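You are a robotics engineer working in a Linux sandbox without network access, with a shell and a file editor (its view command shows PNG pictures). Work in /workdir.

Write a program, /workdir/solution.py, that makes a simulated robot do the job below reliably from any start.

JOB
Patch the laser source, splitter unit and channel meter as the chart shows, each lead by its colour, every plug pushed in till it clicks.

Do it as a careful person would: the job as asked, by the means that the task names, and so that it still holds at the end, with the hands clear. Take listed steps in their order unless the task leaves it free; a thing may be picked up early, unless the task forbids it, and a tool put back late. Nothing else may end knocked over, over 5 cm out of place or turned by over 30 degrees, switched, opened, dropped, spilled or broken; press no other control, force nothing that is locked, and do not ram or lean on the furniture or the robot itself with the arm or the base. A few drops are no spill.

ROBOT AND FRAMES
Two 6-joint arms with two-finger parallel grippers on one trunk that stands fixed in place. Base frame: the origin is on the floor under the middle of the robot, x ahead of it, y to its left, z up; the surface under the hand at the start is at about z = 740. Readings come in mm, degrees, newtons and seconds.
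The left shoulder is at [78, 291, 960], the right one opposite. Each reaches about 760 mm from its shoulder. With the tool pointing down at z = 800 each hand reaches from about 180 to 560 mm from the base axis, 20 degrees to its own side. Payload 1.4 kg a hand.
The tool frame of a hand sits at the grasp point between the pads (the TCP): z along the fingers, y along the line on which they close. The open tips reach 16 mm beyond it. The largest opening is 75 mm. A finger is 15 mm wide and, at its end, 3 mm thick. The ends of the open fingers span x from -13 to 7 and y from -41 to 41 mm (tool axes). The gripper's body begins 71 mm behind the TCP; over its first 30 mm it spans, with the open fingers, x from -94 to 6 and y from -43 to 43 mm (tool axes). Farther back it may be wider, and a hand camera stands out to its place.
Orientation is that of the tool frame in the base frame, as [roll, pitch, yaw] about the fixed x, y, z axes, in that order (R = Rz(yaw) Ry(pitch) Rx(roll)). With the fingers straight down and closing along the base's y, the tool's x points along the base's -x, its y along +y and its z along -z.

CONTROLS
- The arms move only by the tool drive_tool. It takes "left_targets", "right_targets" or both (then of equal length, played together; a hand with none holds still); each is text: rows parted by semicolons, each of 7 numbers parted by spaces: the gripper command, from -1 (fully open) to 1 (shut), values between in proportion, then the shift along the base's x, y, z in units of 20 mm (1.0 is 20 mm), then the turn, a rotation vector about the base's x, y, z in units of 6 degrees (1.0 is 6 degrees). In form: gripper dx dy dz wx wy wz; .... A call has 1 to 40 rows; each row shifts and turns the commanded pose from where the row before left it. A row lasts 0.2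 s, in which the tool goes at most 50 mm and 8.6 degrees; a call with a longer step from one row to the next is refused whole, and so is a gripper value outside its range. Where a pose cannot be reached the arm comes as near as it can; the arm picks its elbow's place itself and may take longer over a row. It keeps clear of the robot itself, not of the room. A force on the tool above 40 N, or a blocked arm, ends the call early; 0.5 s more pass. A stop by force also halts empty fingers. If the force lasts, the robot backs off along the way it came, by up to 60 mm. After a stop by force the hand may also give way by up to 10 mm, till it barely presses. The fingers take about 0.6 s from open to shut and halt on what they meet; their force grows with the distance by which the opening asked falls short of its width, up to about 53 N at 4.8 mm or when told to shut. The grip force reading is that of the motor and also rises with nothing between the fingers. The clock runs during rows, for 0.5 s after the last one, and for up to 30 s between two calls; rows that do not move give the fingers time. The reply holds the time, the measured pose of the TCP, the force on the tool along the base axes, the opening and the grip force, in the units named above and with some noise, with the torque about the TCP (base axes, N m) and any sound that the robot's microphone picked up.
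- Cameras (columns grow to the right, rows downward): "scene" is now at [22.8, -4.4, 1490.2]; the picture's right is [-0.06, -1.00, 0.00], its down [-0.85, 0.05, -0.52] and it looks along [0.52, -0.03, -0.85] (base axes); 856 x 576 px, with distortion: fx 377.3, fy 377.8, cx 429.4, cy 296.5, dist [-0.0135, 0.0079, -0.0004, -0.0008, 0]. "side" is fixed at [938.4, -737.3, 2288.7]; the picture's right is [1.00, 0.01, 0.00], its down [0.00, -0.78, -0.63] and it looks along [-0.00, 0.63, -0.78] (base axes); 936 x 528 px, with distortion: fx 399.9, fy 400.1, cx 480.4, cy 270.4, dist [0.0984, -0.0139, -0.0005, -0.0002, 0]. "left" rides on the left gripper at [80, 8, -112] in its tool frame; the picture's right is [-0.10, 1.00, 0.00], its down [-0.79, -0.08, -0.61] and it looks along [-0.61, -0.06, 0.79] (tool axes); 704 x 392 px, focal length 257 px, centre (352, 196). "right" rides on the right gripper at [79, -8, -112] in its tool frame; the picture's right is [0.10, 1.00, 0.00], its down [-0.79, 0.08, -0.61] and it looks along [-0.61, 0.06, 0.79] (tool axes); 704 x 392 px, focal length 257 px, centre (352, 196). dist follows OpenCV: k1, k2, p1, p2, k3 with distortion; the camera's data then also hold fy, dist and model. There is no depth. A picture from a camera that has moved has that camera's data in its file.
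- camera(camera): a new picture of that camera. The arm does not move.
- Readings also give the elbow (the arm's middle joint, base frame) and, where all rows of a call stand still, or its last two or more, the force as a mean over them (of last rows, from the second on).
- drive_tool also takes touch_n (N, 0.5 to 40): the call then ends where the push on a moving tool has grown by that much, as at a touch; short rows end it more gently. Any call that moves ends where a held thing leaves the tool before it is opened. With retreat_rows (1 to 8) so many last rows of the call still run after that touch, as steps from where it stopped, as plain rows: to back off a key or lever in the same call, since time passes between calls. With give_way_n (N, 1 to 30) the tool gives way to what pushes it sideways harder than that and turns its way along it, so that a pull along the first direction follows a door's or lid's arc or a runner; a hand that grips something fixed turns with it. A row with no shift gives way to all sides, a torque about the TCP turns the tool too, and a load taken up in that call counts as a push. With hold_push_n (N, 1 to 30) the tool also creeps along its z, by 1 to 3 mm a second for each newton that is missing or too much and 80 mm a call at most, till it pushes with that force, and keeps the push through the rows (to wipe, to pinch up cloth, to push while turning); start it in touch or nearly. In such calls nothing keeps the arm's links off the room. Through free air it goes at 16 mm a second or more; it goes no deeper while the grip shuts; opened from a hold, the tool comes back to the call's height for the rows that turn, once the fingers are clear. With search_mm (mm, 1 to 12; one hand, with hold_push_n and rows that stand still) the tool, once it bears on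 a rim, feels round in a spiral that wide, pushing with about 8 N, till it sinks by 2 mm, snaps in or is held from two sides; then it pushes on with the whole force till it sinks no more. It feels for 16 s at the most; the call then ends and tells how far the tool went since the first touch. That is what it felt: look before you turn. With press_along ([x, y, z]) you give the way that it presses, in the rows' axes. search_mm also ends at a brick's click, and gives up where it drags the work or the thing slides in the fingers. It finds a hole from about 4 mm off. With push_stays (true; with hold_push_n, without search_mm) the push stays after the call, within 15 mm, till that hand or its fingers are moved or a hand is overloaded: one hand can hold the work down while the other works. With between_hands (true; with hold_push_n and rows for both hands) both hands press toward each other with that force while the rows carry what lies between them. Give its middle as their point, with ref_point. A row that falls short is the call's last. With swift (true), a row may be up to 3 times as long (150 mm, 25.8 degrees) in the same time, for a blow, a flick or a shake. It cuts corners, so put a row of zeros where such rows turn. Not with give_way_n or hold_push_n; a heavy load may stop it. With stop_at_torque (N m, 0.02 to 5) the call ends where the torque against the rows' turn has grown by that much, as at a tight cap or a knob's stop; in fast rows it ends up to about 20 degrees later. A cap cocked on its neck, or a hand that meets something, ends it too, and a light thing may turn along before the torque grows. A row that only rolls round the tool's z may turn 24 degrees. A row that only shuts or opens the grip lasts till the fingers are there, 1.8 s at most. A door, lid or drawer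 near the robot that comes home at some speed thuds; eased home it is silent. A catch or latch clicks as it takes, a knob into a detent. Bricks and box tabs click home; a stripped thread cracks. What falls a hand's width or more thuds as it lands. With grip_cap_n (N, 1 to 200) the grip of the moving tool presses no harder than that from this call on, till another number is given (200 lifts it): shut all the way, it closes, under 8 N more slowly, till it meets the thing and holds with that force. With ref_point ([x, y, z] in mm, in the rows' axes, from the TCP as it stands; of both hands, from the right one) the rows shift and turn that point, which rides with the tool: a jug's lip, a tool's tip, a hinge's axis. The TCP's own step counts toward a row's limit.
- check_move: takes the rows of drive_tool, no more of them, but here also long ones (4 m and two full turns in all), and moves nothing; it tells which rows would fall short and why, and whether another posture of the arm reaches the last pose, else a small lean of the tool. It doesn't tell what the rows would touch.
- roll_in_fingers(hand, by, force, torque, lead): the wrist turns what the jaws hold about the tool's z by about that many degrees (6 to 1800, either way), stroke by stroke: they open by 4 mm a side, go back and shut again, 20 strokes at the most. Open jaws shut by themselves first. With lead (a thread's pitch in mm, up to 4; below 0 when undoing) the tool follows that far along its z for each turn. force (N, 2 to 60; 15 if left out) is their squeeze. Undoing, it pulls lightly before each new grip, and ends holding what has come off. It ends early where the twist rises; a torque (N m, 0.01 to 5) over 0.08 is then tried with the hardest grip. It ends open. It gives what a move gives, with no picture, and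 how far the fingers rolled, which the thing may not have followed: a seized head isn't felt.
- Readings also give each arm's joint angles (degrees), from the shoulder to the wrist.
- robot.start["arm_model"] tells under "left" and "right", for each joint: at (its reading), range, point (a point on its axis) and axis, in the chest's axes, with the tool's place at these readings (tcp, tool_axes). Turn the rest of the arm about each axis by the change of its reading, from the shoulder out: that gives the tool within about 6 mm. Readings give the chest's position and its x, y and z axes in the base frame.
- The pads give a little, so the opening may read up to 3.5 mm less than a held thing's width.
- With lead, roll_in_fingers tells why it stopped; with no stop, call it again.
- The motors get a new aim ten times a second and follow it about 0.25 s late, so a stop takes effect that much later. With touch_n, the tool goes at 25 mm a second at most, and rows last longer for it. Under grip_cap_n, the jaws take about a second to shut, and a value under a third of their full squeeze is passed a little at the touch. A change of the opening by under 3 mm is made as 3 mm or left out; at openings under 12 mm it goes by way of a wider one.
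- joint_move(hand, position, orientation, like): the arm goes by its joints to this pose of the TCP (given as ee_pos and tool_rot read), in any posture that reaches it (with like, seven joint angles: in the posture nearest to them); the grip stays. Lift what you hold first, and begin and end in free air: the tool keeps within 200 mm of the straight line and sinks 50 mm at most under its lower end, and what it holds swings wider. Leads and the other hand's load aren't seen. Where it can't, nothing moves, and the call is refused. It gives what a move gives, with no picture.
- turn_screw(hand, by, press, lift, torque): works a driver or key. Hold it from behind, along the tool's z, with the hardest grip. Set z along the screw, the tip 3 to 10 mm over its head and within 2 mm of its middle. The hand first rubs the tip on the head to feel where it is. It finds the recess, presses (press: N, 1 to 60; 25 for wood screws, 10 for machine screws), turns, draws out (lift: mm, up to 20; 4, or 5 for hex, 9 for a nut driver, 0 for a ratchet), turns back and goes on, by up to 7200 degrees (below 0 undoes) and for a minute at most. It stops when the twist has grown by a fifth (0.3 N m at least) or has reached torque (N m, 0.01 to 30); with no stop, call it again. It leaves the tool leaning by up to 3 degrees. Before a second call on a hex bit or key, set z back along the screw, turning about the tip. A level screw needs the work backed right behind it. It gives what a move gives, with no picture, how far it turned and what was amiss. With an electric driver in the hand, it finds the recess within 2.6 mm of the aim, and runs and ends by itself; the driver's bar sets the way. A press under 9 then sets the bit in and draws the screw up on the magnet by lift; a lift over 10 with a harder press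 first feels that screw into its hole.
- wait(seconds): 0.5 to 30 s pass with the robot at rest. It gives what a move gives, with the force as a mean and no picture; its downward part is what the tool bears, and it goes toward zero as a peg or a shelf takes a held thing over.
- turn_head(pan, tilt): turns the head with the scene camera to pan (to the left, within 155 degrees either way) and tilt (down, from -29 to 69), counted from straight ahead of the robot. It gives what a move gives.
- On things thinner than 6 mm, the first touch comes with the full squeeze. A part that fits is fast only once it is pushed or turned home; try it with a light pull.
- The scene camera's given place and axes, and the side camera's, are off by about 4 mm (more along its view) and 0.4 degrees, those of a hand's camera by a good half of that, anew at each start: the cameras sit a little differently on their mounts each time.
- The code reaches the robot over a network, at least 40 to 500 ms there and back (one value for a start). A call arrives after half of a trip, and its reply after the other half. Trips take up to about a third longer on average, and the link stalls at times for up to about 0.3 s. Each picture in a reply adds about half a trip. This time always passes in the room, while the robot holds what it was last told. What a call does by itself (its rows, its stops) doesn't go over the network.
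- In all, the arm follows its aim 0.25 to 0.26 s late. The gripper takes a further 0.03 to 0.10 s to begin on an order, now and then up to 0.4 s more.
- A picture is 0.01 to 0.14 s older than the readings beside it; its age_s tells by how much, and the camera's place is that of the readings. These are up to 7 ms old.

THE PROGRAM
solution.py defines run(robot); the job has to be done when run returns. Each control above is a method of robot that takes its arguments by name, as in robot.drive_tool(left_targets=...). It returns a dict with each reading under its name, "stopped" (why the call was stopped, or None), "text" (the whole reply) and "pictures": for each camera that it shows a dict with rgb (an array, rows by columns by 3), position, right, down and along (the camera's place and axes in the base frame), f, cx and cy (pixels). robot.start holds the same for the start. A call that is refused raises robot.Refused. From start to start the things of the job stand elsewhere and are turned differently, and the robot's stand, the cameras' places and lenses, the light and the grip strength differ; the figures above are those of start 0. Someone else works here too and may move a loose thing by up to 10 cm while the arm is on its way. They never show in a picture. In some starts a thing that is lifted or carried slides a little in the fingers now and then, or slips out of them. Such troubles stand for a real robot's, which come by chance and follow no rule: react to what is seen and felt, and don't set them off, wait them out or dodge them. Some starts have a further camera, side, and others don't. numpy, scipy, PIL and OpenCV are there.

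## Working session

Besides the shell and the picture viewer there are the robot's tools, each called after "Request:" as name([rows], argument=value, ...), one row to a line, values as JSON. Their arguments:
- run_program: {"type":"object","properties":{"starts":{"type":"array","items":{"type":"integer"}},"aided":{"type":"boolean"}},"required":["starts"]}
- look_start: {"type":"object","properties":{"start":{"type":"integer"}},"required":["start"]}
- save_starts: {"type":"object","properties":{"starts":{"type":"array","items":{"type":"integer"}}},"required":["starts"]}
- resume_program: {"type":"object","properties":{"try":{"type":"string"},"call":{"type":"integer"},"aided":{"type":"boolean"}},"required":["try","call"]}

Start 0 reads:
time: 0.0
left_ee_pos: [286.8, 165.4, 1017.2]
left_tool_rot: [179.7, -1.2, 179.6]
left_ft_force: [-0.4, 0.0, -0.6]
left_moment: [-0.02, -0.01, 0.0]
left_opening: 75.0
left_finger_force: 0.0
left_joint angles: [26.4, 8.3, 0.0, 87.5, 85.5, 89.8, 26.0]
left_elbow: [112.0, 274.0, 1220.9]
right_ee_pos: [265.1, -61.5, 989.1]
right_tool_rot: [179.8, -0.1, -179.7]
right_ft_force: [1.0, -0.3, 0.1]
right_moment: [-0.02, 0.03, 0.01]
right_opening: 75.0
right_finger_force: 0.1
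right_joint angles: [43.7, 16.0, 0.0, 84.2, 79.7, 89.7, 43.4]
right_elbow: [126.9, -235.8, 1214.1]
chest position: [-0.2, 0.2, 959.8]
chest axes: [[1.0, 0.0, 0.0], [0.0, 1.0, 0.0], [0.0, 0.0, 1.0]]
head pan, tilt: [-3.7, 58.6]
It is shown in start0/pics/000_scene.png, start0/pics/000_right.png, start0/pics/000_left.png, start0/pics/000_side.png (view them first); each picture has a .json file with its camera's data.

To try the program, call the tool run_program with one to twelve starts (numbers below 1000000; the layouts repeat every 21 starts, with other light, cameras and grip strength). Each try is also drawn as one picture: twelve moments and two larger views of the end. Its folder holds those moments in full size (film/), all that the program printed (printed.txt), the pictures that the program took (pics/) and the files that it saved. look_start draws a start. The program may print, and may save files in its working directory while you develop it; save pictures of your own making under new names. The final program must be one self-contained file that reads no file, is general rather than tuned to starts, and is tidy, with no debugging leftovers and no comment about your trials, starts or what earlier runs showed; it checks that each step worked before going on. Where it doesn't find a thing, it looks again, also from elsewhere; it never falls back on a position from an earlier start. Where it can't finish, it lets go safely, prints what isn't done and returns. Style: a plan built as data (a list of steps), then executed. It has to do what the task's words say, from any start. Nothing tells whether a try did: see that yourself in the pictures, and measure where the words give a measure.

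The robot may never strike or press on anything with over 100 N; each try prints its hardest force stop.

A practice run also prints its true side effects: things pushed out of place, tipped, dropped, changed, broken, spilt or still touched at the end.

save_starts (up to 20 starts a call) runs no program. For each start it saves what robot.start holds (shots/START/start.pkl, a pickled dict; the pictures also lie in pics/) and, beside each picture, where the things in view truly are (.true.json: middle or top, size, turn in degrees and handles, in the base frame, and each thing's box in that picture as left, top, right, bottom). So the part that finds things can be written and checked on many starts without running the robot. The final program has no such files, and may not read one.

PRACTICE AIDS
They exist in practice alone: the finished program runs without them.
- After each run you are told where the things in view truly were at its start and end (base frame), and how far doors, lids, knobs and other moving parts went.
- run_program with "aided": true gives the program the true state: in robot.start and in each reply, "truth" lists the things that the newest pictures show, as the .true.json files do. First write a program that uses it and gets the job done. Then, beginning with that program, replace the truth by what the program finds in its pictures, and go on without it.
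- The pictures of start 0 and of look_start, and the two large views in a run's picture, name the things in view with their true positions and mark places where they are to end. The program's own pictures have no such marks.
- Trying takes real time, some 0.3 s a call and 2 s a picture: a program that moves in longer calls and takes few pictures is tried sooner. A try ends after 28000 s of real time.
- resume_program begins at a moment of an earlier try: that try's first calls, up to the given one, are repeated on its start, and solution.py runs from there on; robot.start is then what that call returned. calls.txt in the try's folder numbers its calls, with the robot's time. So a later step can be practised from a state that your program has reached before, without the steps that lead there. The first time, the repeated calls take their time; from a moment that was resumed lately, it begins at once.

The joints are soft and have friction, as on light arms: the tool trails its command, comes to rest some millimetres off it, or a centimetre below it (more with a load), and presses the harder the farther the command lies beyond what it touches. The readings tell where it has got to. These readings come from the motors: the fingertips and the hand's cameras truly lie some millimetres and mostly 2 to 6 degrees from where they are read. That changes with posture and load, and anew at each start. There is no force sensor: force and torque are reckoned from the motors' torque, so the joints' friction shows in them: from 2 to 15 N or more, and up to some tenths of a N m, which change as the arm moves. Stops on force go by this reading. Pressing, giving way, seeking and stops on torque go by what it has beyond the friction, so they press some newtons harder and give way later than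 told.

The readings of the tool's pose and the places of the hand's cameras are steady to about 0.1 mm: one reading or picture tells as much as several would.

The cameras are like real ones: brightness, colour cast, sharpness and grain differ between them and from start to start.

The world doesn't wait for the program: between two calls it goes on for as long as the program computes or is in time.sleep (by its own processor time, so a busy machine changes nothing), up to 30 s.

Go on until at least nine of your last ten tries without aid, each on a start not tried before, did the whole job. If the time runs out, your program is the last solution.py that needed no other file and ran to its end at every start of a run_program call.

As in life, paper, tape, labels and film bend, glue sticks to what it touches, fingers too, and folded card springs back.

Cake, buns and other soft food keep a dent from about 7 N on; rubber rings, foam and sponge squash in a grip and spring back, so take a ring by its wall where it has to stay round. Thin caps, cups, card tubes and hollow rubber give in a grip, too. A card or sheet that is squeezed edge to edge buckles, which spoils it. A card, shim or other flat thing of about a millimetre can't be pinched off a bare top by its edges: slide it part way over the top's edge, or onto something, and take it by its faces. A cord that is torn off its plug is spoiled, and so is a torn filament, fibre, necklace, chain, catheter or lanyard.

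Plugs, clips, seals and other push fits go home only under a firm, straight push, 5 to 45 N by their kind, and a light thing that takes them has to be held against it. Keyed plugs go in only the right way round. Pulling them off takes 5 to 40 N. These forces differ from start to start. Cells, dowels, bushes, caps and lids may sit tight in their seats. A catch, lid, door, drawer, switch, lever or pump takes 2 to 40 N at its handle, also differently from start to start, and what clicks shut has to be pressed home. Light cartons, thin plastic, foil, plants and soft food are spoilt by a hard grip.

```bash
cd /workdir; ls -laR . | head -50; cat start0/pics/*.json; nproc; free -g; python3 -V; python3 -c "import cv2, scipy, numpy; print(cv2.__version__, scipy.__version__, numpy.__version__)"
```

```text
.:
total 16
drwxr-xr-x  4 agent agent 4096 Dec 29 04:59 .
drwxr-xr-x 22 root  root  4096 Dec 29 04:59 ..
drwxr-xr-x  2 agent agent 4096 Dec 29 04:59 pics
drwxr-xr-x  3 agent agent 4096 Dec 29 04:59 start0

./pics:
total 8
drwxr-xr-x 2 agent agent 4096 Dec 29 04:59 .
drwxr-xr-x 4 agent agent 4096 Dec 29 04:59 ..

./start0:
total 12
drwxr-xr-x 3 agent agent 4096 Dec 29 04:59 .
drwxr-xr-x 4 agent agent 4096 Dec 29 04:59 ..
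drwxr-xr-x 2 agent agent 4096 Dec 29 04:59 pics

./start0/pics:
total 1992
drwxr-xr-x 2 agent agent   4096 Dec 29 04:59 .
drwxr-xr-x 3 agent agent   4096 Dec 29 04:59 ..
-rw-r--r-- 1 agent agent    196 Jan  1  1970 000_left.json
-rw-r--r-- 1 agent agent 363288 Jan  1  1970 000_left.png
-rw-r--r-- 1 agent agent    196 Jan  1  1970 000_right.json
-rw-r--r-- 1 agent agent 398295 Jan  1  1970 000_right.png
-rw-r--r-- 1 agent agent    273 Jan  1  1970 000_scene.json
-rw-r--r-- 1 agent agent 614833 Jan  1  1970 000_scene.png
-rw-r--r-- 1 agent agent    273 Jan  1  1970 000_side.json
-rw-r--r-- 1 agent agent 629562 Jan  1  1970 000_side.png
{"position": [210.0, 173.7, 1130.9], "right": [0.1037, 0.9946, 0.0027], "down": [0.7998, -0.085, 0.5943], "along": [0.5913, -0.0595, -0.8043], "f": 257.1, "cx": 352.0, "cy": 196.0, "age_s": 0.048}{"position": [186.2, -70.4, 1100.9], "right": [-0.1026, 0.9948, 0.0034], "down": [0.7886, 0.0792, 0.6098], "along": [0.6063, 0.0653, -0.7926], "f": 257.1, "cx": 352.0, "cy": 196.0, "age_s": 0.041}{"position": [22.8, -4.4, 1490.2], "right": [-0.064, -0.998, 0.0], "down": [-0.8517, 0.0546, -0.5212], "along": [0.5201, -0.0334, -0.8534], "f": 377.3, "cx": 429.4, "cy": 296.5, "fy": 377.8, "dist": [-0.0135, 0.0079, -0.0004, -0.0008, 0], "model": "radial", "age_s": 0.032}{"position": [938.4, -737.3, 2288.7], "right": [1.0, 0.0062, 0.0], "down": [0.0048, -0.7803, -0.6253], "along": [-0.0039, 0.6253, -0.7803], "f": 399.9, "cx": 480.4, "cy": 270.4, "fy": 400.1, "dist": [0.0984, -0.0139, -0.0005, -0.0002, 0], "model": "radial", "age_s": 0.113}2
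               total        used        free      shared  buff/cache   available
Mem:               3           0           3           0           0           3
Swap:              0           0           0
Python 3.13.15
4.12.0 1.16.1 2.3.5
```

View /workdir/start0/pics/000_scene.png

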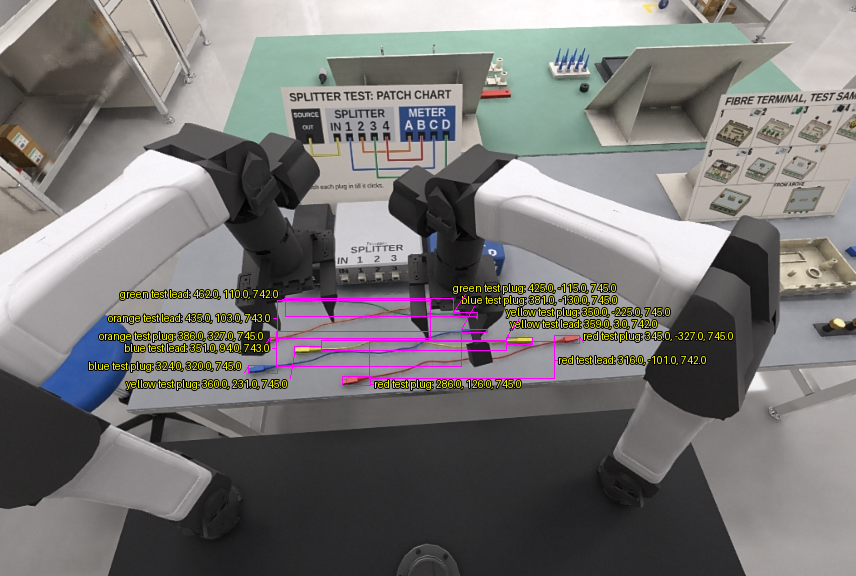

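View /workdir/start0/pics/000_right.png

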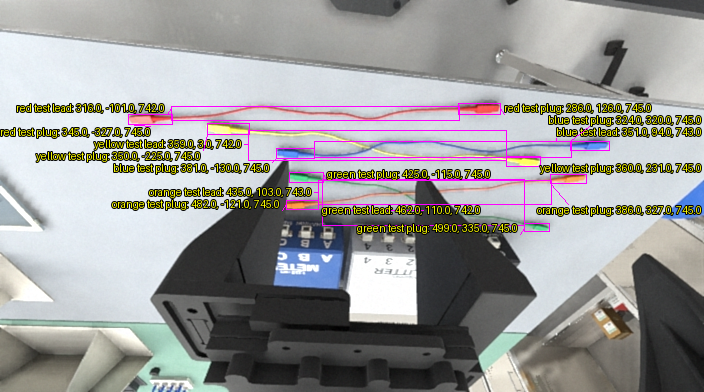

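View /workdir/start0/pics/000_left.png

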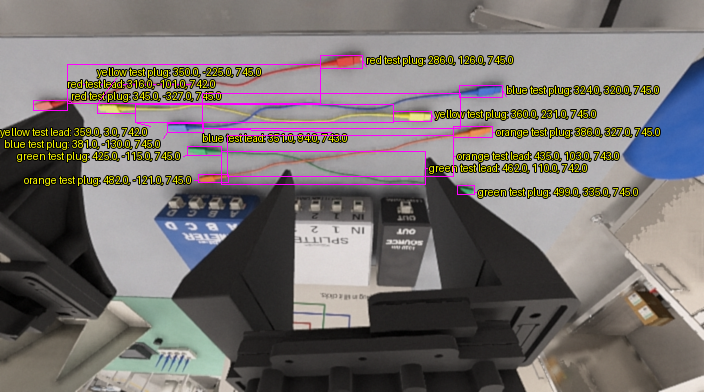

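View /workdir/start0/pics/000_side.png

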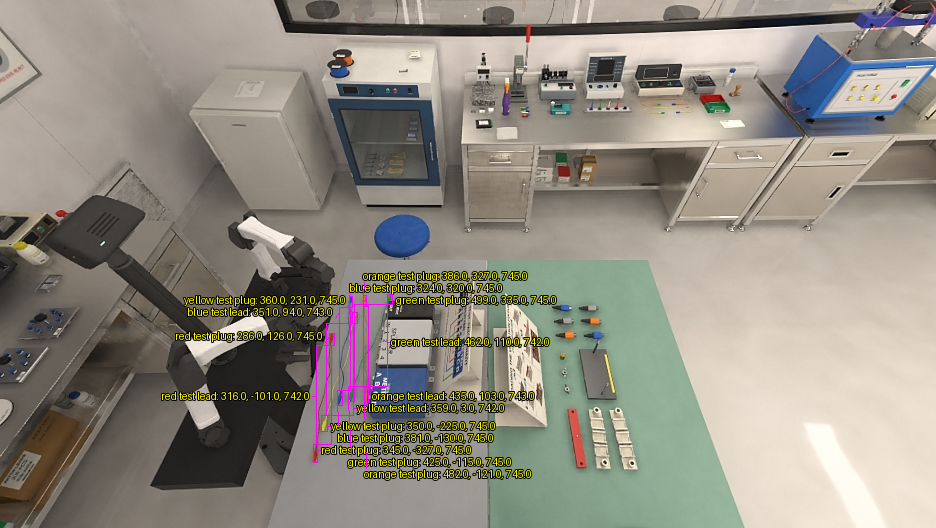

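Request:
save_starts(starts=[0,1,2,3,4,5,6,7,8,9,10,11,12,13,14,15,16,17,18,19])

```text
shots/0: start.pkl, pics/000_scene.true.json, pics/000_right.true.json, pics/000_left.true.json, pics/000_side.true.json
shots/1: start.pkl, pics/000_scene.true.json, pics/000_right.true.json, pics/000_left.true.json, pics/000_side.true.json
shots/2: start.pkl, pics/000_scene.true.json, pics/000_right.true.json, pics/000_left.true.json, pics/000_side.true.json
shots/3: start.pkl, pics/000_scene.true.json, pics/000_right.true.json, pics/000_left.true.json, pics/000_side.true.json
shots/4: start.pkl, pics/000_scene.true.json, pics/000_right.true.json, pics/000_left.true.json, pics/000_side.true.json
shots/5: start.pkl, pics/000_scene.true.json, pics/000_right.true.json, pics/000_left.true.json, pics/000_side.true.json
shots/6: start.pkl, pics/000_scene.true.json, pics/000_right.true.json, pics/000_left.true.json, pics/000_side.true.json
shots/7: start.pkl, pics/000_scene.true.json, pics/000_right.true.json, pics/000_left.true.json, pics/000_side.true.json
shots/8: start.pkl, pics/000_scene.true.json, pics/000_right.true.json, pics/000_left.true.json, pics/000_side.true.json
shots/9: start.pkl, pics/000_scene.true.json, pics/000_right.true.json, pics/000_left.true.json, pics/000_side.true.json
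shots/10: start.pkl, pics/000_scene.true.json, pics/000_right.true.json, pics/000_left.true.json, pics/000_side.true.json
shots/11: start.pkl, pics/000_scene.true.json, pics/000_right.true.json, pics/000_left.true.json, pics/000_side.true.json
shots/12: start.pkl, pics/000_scene.true.json, pics/000_right.true.json, pics/000_left.true.json, pics/000_side.true.json
shots/13: start.pkl, pics/000_scene.true.json, pics/000_right.true.json, pics/000_left.true.json, pics/000_side.true.json
shots/14: start.pkl, pics/000_scene.true.json, pics/000_right.true.json, pics/000_left.true.json, pics/000_side.true.json
shots/15: start.pkl, pics/000_scene.true.json, pics/000_right.true.json, pics/000_left.true.json, pics/000_side.true.json
shots/16: start.pkl, pics/000_scene.true.json, pics/000_right.true.json, pics/000_left.true.json, pics/000_side.true.json
shots/17: start.pkl, pics/000_scene.true.json, pics/000_right.true.json, pics/000_left.true.json, pics/000_side.true.json
shots/18: start.pkl, pics/000_scene.true.json, pics/000_right.true.json, pics/000_left.true.json, pics/000_side.true.json
shots/19: start.pkl, pics/000_scene.true.json, pics/000_right.true.json, pics/000_left.true.json, pics/000_side.true.json
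```

Request:
save_starts(starts=[20])

```text
shots/20: start.pkl, pics/000_scene.true.json, pics/000_right.true.json, pics/000_left.true.json, pics/000_side.true.json
```

```bash
cd /workdir; ls shots/0/pics; cat shots/0/pics/000_scene.true.json; python3 -c "
import pickle
s=pickle.load(open('shots/0/start.pkl','rb'))
for k,v in s.items():
    if k=='pictures':
        for c,p in v.items(): print(c,{a:(b if a!='rgb' else b.shape) for a,b in p.items()})
    else: print(k,repr(v))
"
```

```text
000_left.json
000_left.png
000_left.true.json
000_right.json
000_right.png
000_right.true.json
000_scene.json
000_scene.png
000_scene.true.json
000_side.json
000_side.png
000_side.true.json
{"time_s": 0.0, "things": [{"name": "red test lead", "centre": [316.0, -101.0, 742.0], "corners": [[290.0, 98.0, 745.0], [290.0, 98.0, 745.0], [341.0, -299.0, 745.0], [341.0, -299.0, 745.0]], "top_z": 745.0, "box": [369, 341, 554, 378]}, {"name": "red test plug", "centre": [286.0, 126.0, 745.0], "size": [11.0, 10.0, 57.0], "yaw": 7.0, "tilt": 90, "foot_top_z": [740.0, 750.0], "box": [342, 376, 370, 385]}, {"name": "red test plug", "centre": [345.0, -327.0, 745.0], "size": [11.0, 10.0, 57.0], "yaw": -173.0, "tilt": 90, "foot_top_z": [740.0, 750.0], "box": [554, 335, 579, 343]}, {"name": "yellow test lead", "centre": [359.0, 3.0, 742.0], "corners": [[359.0, 202.0, 745.0], [351.0, -196.0, 745.0], [351.0, -196.0, 745.0], [359.0, 202.0, 745.0]], "top_z": 745.0, "box": [321, 340, 506, 350]}, {"name": "yellow test plug", "centre": [360.0, 231.0, 745.0], "size": [11.0, 10.0, 57.0], "yaw": -1.0, "tilt": 90, "foot_top_z": [740.0, 750.0], "box": [294, 346, 321, 353]}, {"name": "yellow test plug", "centre": [350.0, -225.0, 745.0], "size": [11.0, 10.0, 57.0], "yaw": 179.0, "tilt": 90, "foot_top_z": [740.0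, 750.0], "box": [506, 337, 532, 344]}, {"name": "blue test lead", "centre": [351.0, 94.0, 743.0], "corners": [[327.0, 292.0, 745.0], [327.0, 292.0, 745.0], [381.0, -101.0, 745.0], [381.0, -101.0, 745.0]], "top_z": 745.0, "box": [276, 331, 461, 366]}, {"name": "blue test plug", "centre": [324.0, 320.0, 745.0], "size": [11.0, 10.0, 57.0], "yaw": 7.0, "tilt": 90, "foot_top_z": [740.0, 750.0], "box": [248, 365, 277, 373]}, {"name": "blue test plug", "centre": [381.0, -130.0, 745.0], "size": [11.0, 10.0, 57.0], "yaw": -180.0, "tilt": 90, "foot_top_z": [740.0, 750.0], "box": [461, 329, 487, 332]}, {"name": "green test lead", "centre": [462.0, 110.0, 742.0], "corners": [[495.0, 306.0, 745.0], [427.0, -87.0, 745.0], [427.0, -87.0, 745.0], [495.0, 306.0, 745.0]], "top_z": 745.0, "box": [285, 298, 453, 316]}, {"name": "green test plug", "centre": [499.0, 335.0, 745.0], "size": [11.0, 10.0, 57.0], "yaw": -9.0, "tilt": 90, "foot_top_z": [740.0, 750.0]}, {"name": "green test plug", "centre": [425.0, -115.0, 745.0], "size": [11.0, 10.0, 57.0], "yaw": 176.0, "tilt": 90, "foot_top_z": [740.0, 750.0], "box": [453, 312, 477, 316]}, {"name": "orange test lead", "centre": [435.0, 103.0, 743.0], "corners": [[392.0, 299.0, 745.0], [392.0, 299.0, 745.0], [477.0, -93.0, 745.0], [477.0, -93.0, 745.0]], "top_z": 745.0, "box": [277, 300, 430, 338]}, {"name": "orange test plug", "centre": [386.0, 327.0, 745.0], "size": [11.0, 10.0, 57.0], "yaw": 12.0, "tilt": 90, "foot_top_z": [740.0, 750.0], "box": [270, 337, 278, 341]}, {"name": "orange test plug", "centre": [482.0, -121.0, 745.0], "size": [11.0, 10.0, 57.0], "yaw": -170.0, "tilt": 90, "foot_top_z": [740.0, 750.0]}]}stopped None
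text 'time: 0.0\nleft_ee_pos: [286.8, 165.4, 1017.2]\nleft_tool_rot: [179.7, -1.2, 179.6]\nleft_ft_force: [-0.4, 0.0, -0.6]\nleft_moment: [-0.02, -0.01, 0.0]\nleft_opening: 75.0\nleft_finger_force: 0.0\nleft_joint angles: [26.4, 8.3, 0.0, 87.5, 85.5, 89.8, 26.0]\nleft_elbow: [112.0, 274.0, 1220.9]\nright_ee_pos: [265.1, -61.5, 989.1]\nright_tool_rot: [179.8, -0.1, -179.7]\nright_ft_force: [1.0, -0.3, 0.1]\nright_moment: [-0.02, 0.03, 0.01]\nright_opening: 75.0\nright_finger_force: 0.1\nright_joint angles: [43.7, 16.0, 0.0, 84.2, 79.7, 89.7, 43.4]\nright_elbow: [126.9, -235.8, 1214.1]\nchest position: [-0.2, 0.2, 959.8]\nchest axes: [[1.0, 0.0, 0.0], [0.0, 1.0, 0.0], [0.0, 0.0, 1.0]]\nhead pan, tilt: [-3.7, 58.6]'
time 0.0
left_ee_pos [286.8, 165.4, 1017.2]
left_tool_rot [179.7, -1.2, 179.6]
left_ft_force [-0.4, 0.0, -0.6]
left_moment [-0.02, -0.01, 0.0]
left_opening 75.0
left_finger_force 0.0
left_joint angles [26.4, 8.3, 0.0, 87.5, 85.5, 89.8, 26.0]
left_elbow [112.0, 274.0, 1220.9]
right_ee_pos [265.1, -61.5, 989.1]
right_tool_rot [179.8, -0.1, -179.7]
right_ft_force [1.0, -0.3, 0.1]
right_moment [-0.02, 0.03, 0.01]
right_opening 75.0
right_finger_force 0.1
right_joint angles [43.7, 16.0, 0.0, 84.2, 79.7, 89.7, 43.4]
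right_elbow [126.9, -235.8, 1214.1]
chest position [-0.2, 0.2, 959.8]
chest axes [[1.0, 0.0, 0.0], [0.0, 1.0, 0.0], [0.0, 0.0, 1.0]]
head pan, tilt [-3.7, 58.6]
scene {'position': array([  22.8,   -4.4, 1490.2]), 'right': array([-0.064, -0.998,  0.   ]), 'down': array([-0.8517,  0.0546, -0.5212]), 'along': array([ 0.5201, -0.0334, -0.8534]), 'f': 377.3, 'cx': 429.4, 'cy': 296.5, 'fy': 377.8, 'dist': array([-0.0135,  0.0079, -0.0004, -0.0008,  0.    ]), 'model': 'radial', 'age_s': 0.032, 'rgb': (576, 856, 3)}
right {'position': array([ 186.2,  -70.4, 1100.9]), 'right': array([-0.1026,  0.9948,  0.0034]), 'down': array([0.7886, 0.0792, 0.6098]), 'along': array([ 0.6063,  0.0653, -0.7926]), 'f': 257.1, 'cx': 352.0, 'cy': 196.0, 'age_s': 0.041, 'rgb': (392, 704, 3)}
left {'position': array([ 210. ,  173.7, 1130.9]), 'right': array([0.1037, 0.9946, 0.0027]), 'down': array([ 0.7998, -0.085 ,  0.5943]), 'along': array([ 0.5913, -0.0595, -0.8043]), 'f': 257.1, 'cx': 352.0, 'cy': 196.0, 'age_s': 0.048, 'rgb': (392, 704, 3)}
side {'position': array([ 938.4, -737.3, 2288.7]), 'right': array([1.    , 0.0062, 0.    ]), 'down': array([ 0.0048, -0.7803, -0.6253]), 'along': array([-0.0039,  0.6253, -0.7803]), 'f': 399.9, 'cx': 480.4, 'cy': 270.4, 'fy': 400.1, 'dist': array([ 0.0984, -0.0139, -0.0005, -0.0002,  0.    ]), 'model': 'radial', 'age_s': 0.113, 'rgb': (528, 936, 3)}
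arm_model {'left': {'at': [26.35, 8.25, 0.0, 87.51, 85.47, 89.76, 25.98], 'range': [[-148.0, 173.0], [-88.0, 118.0], [0.0, 0.0], [2.0, 175.0], [-88.0, 88.0], [2.0, 178.0], [-118.0, 118.0]], 'point': [[60.0, 300.0, -40.9], [77.9, 291.1, 0.0], [77.9, 291.1, 0.0], [111.9, 274.3, 261.3], [335.7, 163.4, 296.4], [369.7, 146.6, 221.5], [333.6, 164.3, 187.1]], 'axis': [[0.0, 0.0, -1.0], [0.4439, 0.8961, 0.0], [0.0, 0.0, 0.0], [0.4439, 0.8961, 0.0], [0.4439, 0.8961, 0.0], [0.8959, -0.4438, -0.0215], [0.0211, -0.0058, 0.9998]], 'slides': [False, False, False, False, False, False, False], 'tcp': [286.8, 165.4, 57.1], 'tool_axes': [[-0.9998, 0.0064, 0.0211], [0.0065, 1.0, 0.0057], [-0.0211, 0.0058, -0.9998]]}, 'right': {'at': [43.66, 16.05, 0.0, 84.19, 79.69, 89.74, 43.39], 'range': [[-148.0, 173.0], [-88.0, 118.0], [0.0, 0.0], [2.0, 175.0], [-88.0, 88.0], [2.0, 178.0], [-118.0, 118.0]], 'point': [[60.0, -300.0, -40.9], [74.5, -286.2, 0.0], [74.5, -286.2, 0.0], [127.3, -235.8, 253.7], [309.4, -62.0, 269.2], [338.1, -34.7, 195.2], [309.4, -61.8, 159.9]], 'axis': [[0.0, 0.0, 1.0], [-0.6903, 0.7235, 0.0], [0.0, 0.0, 0.0], [-0.6903, 0.7235, 0.0], [-0.6903, 0.7235, 0.0], [-0.7235, -0.6903, -0.0011], [-0.0023, 0.004, -1.0]], 'slides': [False, False, False, False, False, False, False], 'tcp': [265.1, -61.5, 29.0], 'tool_axes': [[-1.0, -0.0046, 0.0023], [-0.0046, 1.0, 0.004], [-0.0023, 0.004, -1.0]]}}
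```

```bash
cd /workdir; mkdir -p v; python3 -c "
import pickle, cv2, numpy as np
ims=[]
for i in range(21):
    s=pickle.load(open(f'shots/{i}/start.pkl','rb'))
    print(i, list(s['pictures']), s['left_ee_pos'], s['right_ee_pos'], s['head pan, tilt'], s['chest position'], s['pictures']['scene']['rgb'].shape, s['pictures']['scene']['f'], s['pictures']['left']['rgb'].shape, s['pictures']['left']['f'], s['pictures']['scene']['position'])
    ims.append(s['pictures']['scene']['rgb'])
for k in range(0,21,4):
    t=[cv2.resize(x,(856,576)) for x in ims[k:k+4]]
    while len(t)<4: t.append(np.zeros_like(t[0]))
    m=np.vstack([np.hstack(t[:2]),np.hstack(t[2:])])
    cv2.imwrite(f'v/m{k}.png',m[:,:,::-1])
"
```

```text
0 ['scene', 'right', 'left', 'side'] [286.8, 165.4, 1017.2] [265.1, -61.5, 989.1] [-3.7, 58.6] [-0.2, 0.2, 959.8] (576, 856, 3) 377.3 (392, 704, 3) 257.1 [  22.8   -4.4 1490.2]
1 ['scene', 'right', 'left', 'side'] [307.6, 132.5, 988.7] [262.4, -77.6, 988.9] [0.1, 57.4] [-0.2, 0.2, 960.0] (576, 856, 3) 391.1 (392, 704, 3) 257.1 [2.4100e+01 1.0000e-01 1.4915e+03]Traceback (most recent call last):
  File "<string>", line 6, in <module>
    print(i, list(s['pictures']), s['left_ee_pos'], s['right_ee_pos'], s['head pan, tilt'], s['chest position'], s['pictures']['scene']['rgb'].shape, s['pictures']['scene']['f'], s['pictures']['left']['rgb'].shape, s['pictures']['left']['f'], s['pictures']['scene']['position'])
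                                                                       ~^^^^^^^^^^^^^^^^^^
KeyError: 'head pan, tilt'
```

View /workdir/v/m0.png

```text
The path /workdir/v/m0.png does not exist. Please provide a valid path.
```

View /workdir/v/m4.png

```text
The path /workdir/v/m4.png does not exist. Please provide a valid path.
```

```bash
cd /workdir; mkdir -p v; python3 -c "
import pickle, cv2, numpy as np
ims=[]
for i in range(21):
    s=pickle.load(open(f'shots/{i}/start.pkl','rb'))
    print(i, list(s['pictures']), s['left_ee_pos'], s['right_ee_pos'], s.get('head pan, tilt'), s['chest position'], s['pictures']['scene']['rgb'].shape, s['pictures']['scene']['f'], s['pictures']['left']['rgb'].shape, s['pictures']['left']['f'], s['pictures']['scene']['position'], s['pictures']['scene']['along'])
    ims.append(s['pictures']['scene']['rgb'])
for k in range(0,21,4):
    t=[cv2.resize(x,(856,576)) for x in ims[k:k+4]]
    while len(t)<4: t.append(np.zeros_like(t[0]))
    m=np.vstack([np.hstack(t[:2]),np.hstack(t[2:])])
    cv2.imwrite(f'v/m{k}.png',m[:,:,::-1])
s=pickle.load(open(f'shots/2/start.pkl','rb')); print(s['text'])
"
```

```text
0 ['scene', 'right', 'left', 'side'] [286.8, 165.4, 1017.2] [265.1, -61.5, 989.1] [-3.7, 58.6] [-0.2, 0.2, 959.8] (576, 856, 3) 377.3 (392, 704, 3) 257.1 [  22.8   -4.4 1490.2] [ 0.5201 -0.0334 -0.8534]
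1 ['scene', 'right', 'left', 'side'] [307.6, 132.5, 988.7] [262.4, -77.6, 988.9] [0.1, 57.4] [-0.2, 0.2, 960.0] (576, 856, 3) 391.1 (392, 704, 3) 257.1 [2.4100e+01 1.0000e-01 1.4915e+03] [ 5.380e-01  8.000e-04 -8.429e-01]
2 ['scene', 'right', 'left', 'side'] [290.1, 164.0, 1028.8] [274.2, -445.6, 986.6] None [-0.1, -0.1, 959.9] (576, 856, 3) 403.5 (392, 704, 3) 257.1 [  95.4 -505.1 2236.4] [ 0.3436  0.5483 -0.7625]
3 ['scene', 'right', 'left', 'side'] [246.6, 475.9, 1025.3] [265.3, -66.2, 988.7] None [0.2, 0.1, 959.9] (576, 856, 3) 428.6 (392, 704, 3) 257.1 [ 651.2 -634.4 2335.1] [ 0.0454  0.5996 -0.799 ]
4 ['scene', 'right', 'left', 'side'] [279.6, 279.3, 1014.8] [273.1, -11.4, 989.1] [21.5, 63.0] [0.1, -0.1, 960.0] (576, 856, 3) 353.1 (392, 704, 3) 257.1 [  13.3   23.3 1485. ] [ 0.4226  0.1661 -0.891 ]
5 ['scene', 'right', 'left', 'side'] [298.1, 147.4, 988.9] [309.7, -122.4, 988.7] [7.3, 59.4] [-0.0, -0.0, 960.0] (576, 856, 3) 383.4 (392, 704, 3) 257.1 [  21.4    8.7 1489.2] [ 0.5046  0.0651 -0.8609]
6 ['scene', 'right', 'left', 'side'] [302.6, 140.2, 989.4] [312.5, -114.7, 988.6] [1.3, 60.5] [0.1, 0.1, 959.8] (576, 856, 3) 382.1 (392, 704, 3) 257.1 [  20.6    1.5 1487.9] [ 0.4923  0.0112 -0.8704]
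7 ['scene', 'right', 'left', 'side'] [299.3, 150.3, 988.4] [273.7, -445.3, 986.7] [7.3, 59.2] [0.1, -0.1, 960.1] (576, 856, 3) 405.0 (392, 704, 3) 257.1 [  21.7    8.6 1489.5] [ 0.5084  0.065  -0.8586]
8 ['scene', 'right', 'left', 'side'] [290.3, 167.1, 1018.2] [273.0, -444.2, 985.7] [4.2, 54.1] [-0.0, -0.1, 960.0] (576, 856, 3) 359.2 (392, 704, 3) 257.1 [  27.6    5.4 1495.8] [ 0.5854  0.0434 -0.8096]
9 ['scene', 'right', 'left', 'side'] [330.9, 216.6, 988.4] [261.8, -75.6, 988.6] [-0.1, 61.0] [-0.0, -0.1, 960.0] (576, 856, 3) 387.1 (392, 704, 3) 257.1 [ 2.0100e+01 -2.0000e-01  1.4873e+03] [ 0.485  -0.0011 -0.8745]
10 ['scene', 'right', 'left', 'side'] [291.5, 160.6, 989.1] [274.9, -442.6, 986.2] None [-0.2, -0.2, 960.0] (576, 856, 3) 552.8 (392, 704, 3) 257.1 [ 731.9 -998.8 1983.6] [-0.0226  0.7596 -0.65  ]
11 ['scene', 'right', 'left', 'side'] [242.7, 124.3, 1033.5] [307.5, -135.6, 990.5] [9.2, 59.8] [0.1, 0.1, 960.0] (576, 856, 3) 360.2 (392, 704, 3) 257.1 [  20.7   10.7 1488.7] [ 0.4966  0.0801 -0.8642]
12 ['scene', 'right', 'left', 'side'] [325.5, 225.6, 990.5] [267.4, -56.2, 988.4] [9.5, 58.3] [0.0, 0.1, 959.9] (576, 856, 3) 411.9 (392, 704, 3) 257.1 [  22.2   11.5 1490.5] [ 0.5181  0.0869 -0.8509]
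13 ['scene', 'right', 'left', 'side'] [285.9, 174.9, 989.0] [308.9, -125.8, 989.3] [7.4, 57.7] [0.0, -0.2, 959.9] (576, 856, 3) 382.8 (392, 704, 3) 257.1 [  23.3    8.9 1491.2] [ 0.5302  0.0687 -0.8451]
14 ['scene', 'right', 'left', 'side'] [321.4, 231.5, 988.6] [267.3, -52.6, 989.0] [9.8, 60.3] [-0.0, -0.1, 960.1] (576, 856, 3) 395.1 (392, 704, 3) 257.1 [  19.9   11.4 1488.1] [ 0.4883  0.0843 -0.8686]
15 ['scene', 'right', 'left', 'side'] [297.6, 144.7, 988.7] [273.5, -445.6, 986.0] None [0.0, -0.1, 960.1] (576, 856, 3) 385.6 (392, 704, 3) 257.1 [ -55.5 -396.4 2204.7] [ 0.5009  0.3952 -0.77  ]
16 ['scene', 'right', 'left', 'side'] [305.0, 246.9, 988.8] [288.9, -419.9, 986.5] [1.1, 59.0] [0.2, 0.1, 959.9] (576, 856, 3) 332.4 (392, 704, 3) 257.1 [2.2500e+01 1.3000e+00 1.4897e+03] [ 0.5155  0.0098 -0.8568]
17 ['scene', 'right', 'left', 'side'] [293.0, 265.9, 988.8] [271.9, -22.4, 988.5] [19.3, 60.0] [-0.1, 0.1, 960.0] (576, 856, 3) 416.7 (392, 704, 3) 257.1 [  17.4   22.3 1488.5] [ 0.4713  0.1653 -0.8664]
18 ['scene', 'right', 'left', 'side'] [330.5, 216.5, 988.5] [258.7, -87.2, 988.2] [-1.4, 59.7] [0.0, -0.1, 960.0] (576, 856, 3) 382.8 (392, 704, 3) 257.1 [  21.6   -1.6 1488.9] [ 0.5044 -0.0123 -0.8634]
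19 ['scene', 'right', 'left', 'side'] [312.3, 242.3, 988.3] [270.4, -20.6, 988.7] [18.8, 60.5] [0.1, 0.0, 960.0] (576, 856, 3) 411.0 (392, 704, 3) 257.1 [  17.2   21.5 1487.9] [ 0.4664  0.1585 -0.8703]
20 ['scene', 'right', 'left', 'side'] [248.7, 478.6, 988.0] [273.7, -445.4, 985.7] None [-0.2, -0.1, 960.1] (576, 856, 3) 390.8 (392, 704, 3) 257.1 [ 111.9 -480.2 2277.1] [ 0.3526  0.519  -0.7787]
time: 0.0
left_ee_pos: [290.1, 164.0, 1028.8]
left_tool_rot: [-179.8, -0.1, 179.8]
left_ft_force: [-0.3, 0.7, -0.2]
left_moment: [0.02, 0.0, -0.01]
left_opening: 75.0
left_finger_force: 0.0
left_joint angles: [26.3, 8.4, 0.0, 84.5, 87.2, 89.7, 26.1]
left_elbow: [111.8, 274.1, 1220.9]
right_ee_pos: [274.2, -445.6, 986.6]
right_tool_rot: [-179.1, 0.2, 179.8]
right_ft_force: [0.0, 0.0, -0.3]
right_moment: [-0.04, 0.02, 0.0]
right_opening: 75.0
right_finger_force: 0.1
right_joint angles: [-29.0, 4.7, 0.0, 98.2, 76.5, 90.7, -28.9]
right_elbow: [95.9, -319.9, 1223.0]
chest position: [-0.1, -0.1, 959.9]
chest axes: [[1.0, 0.0, 0.0], [0.0, 1.0, 0.0], [0.0, 0.0, 1.0]]
```

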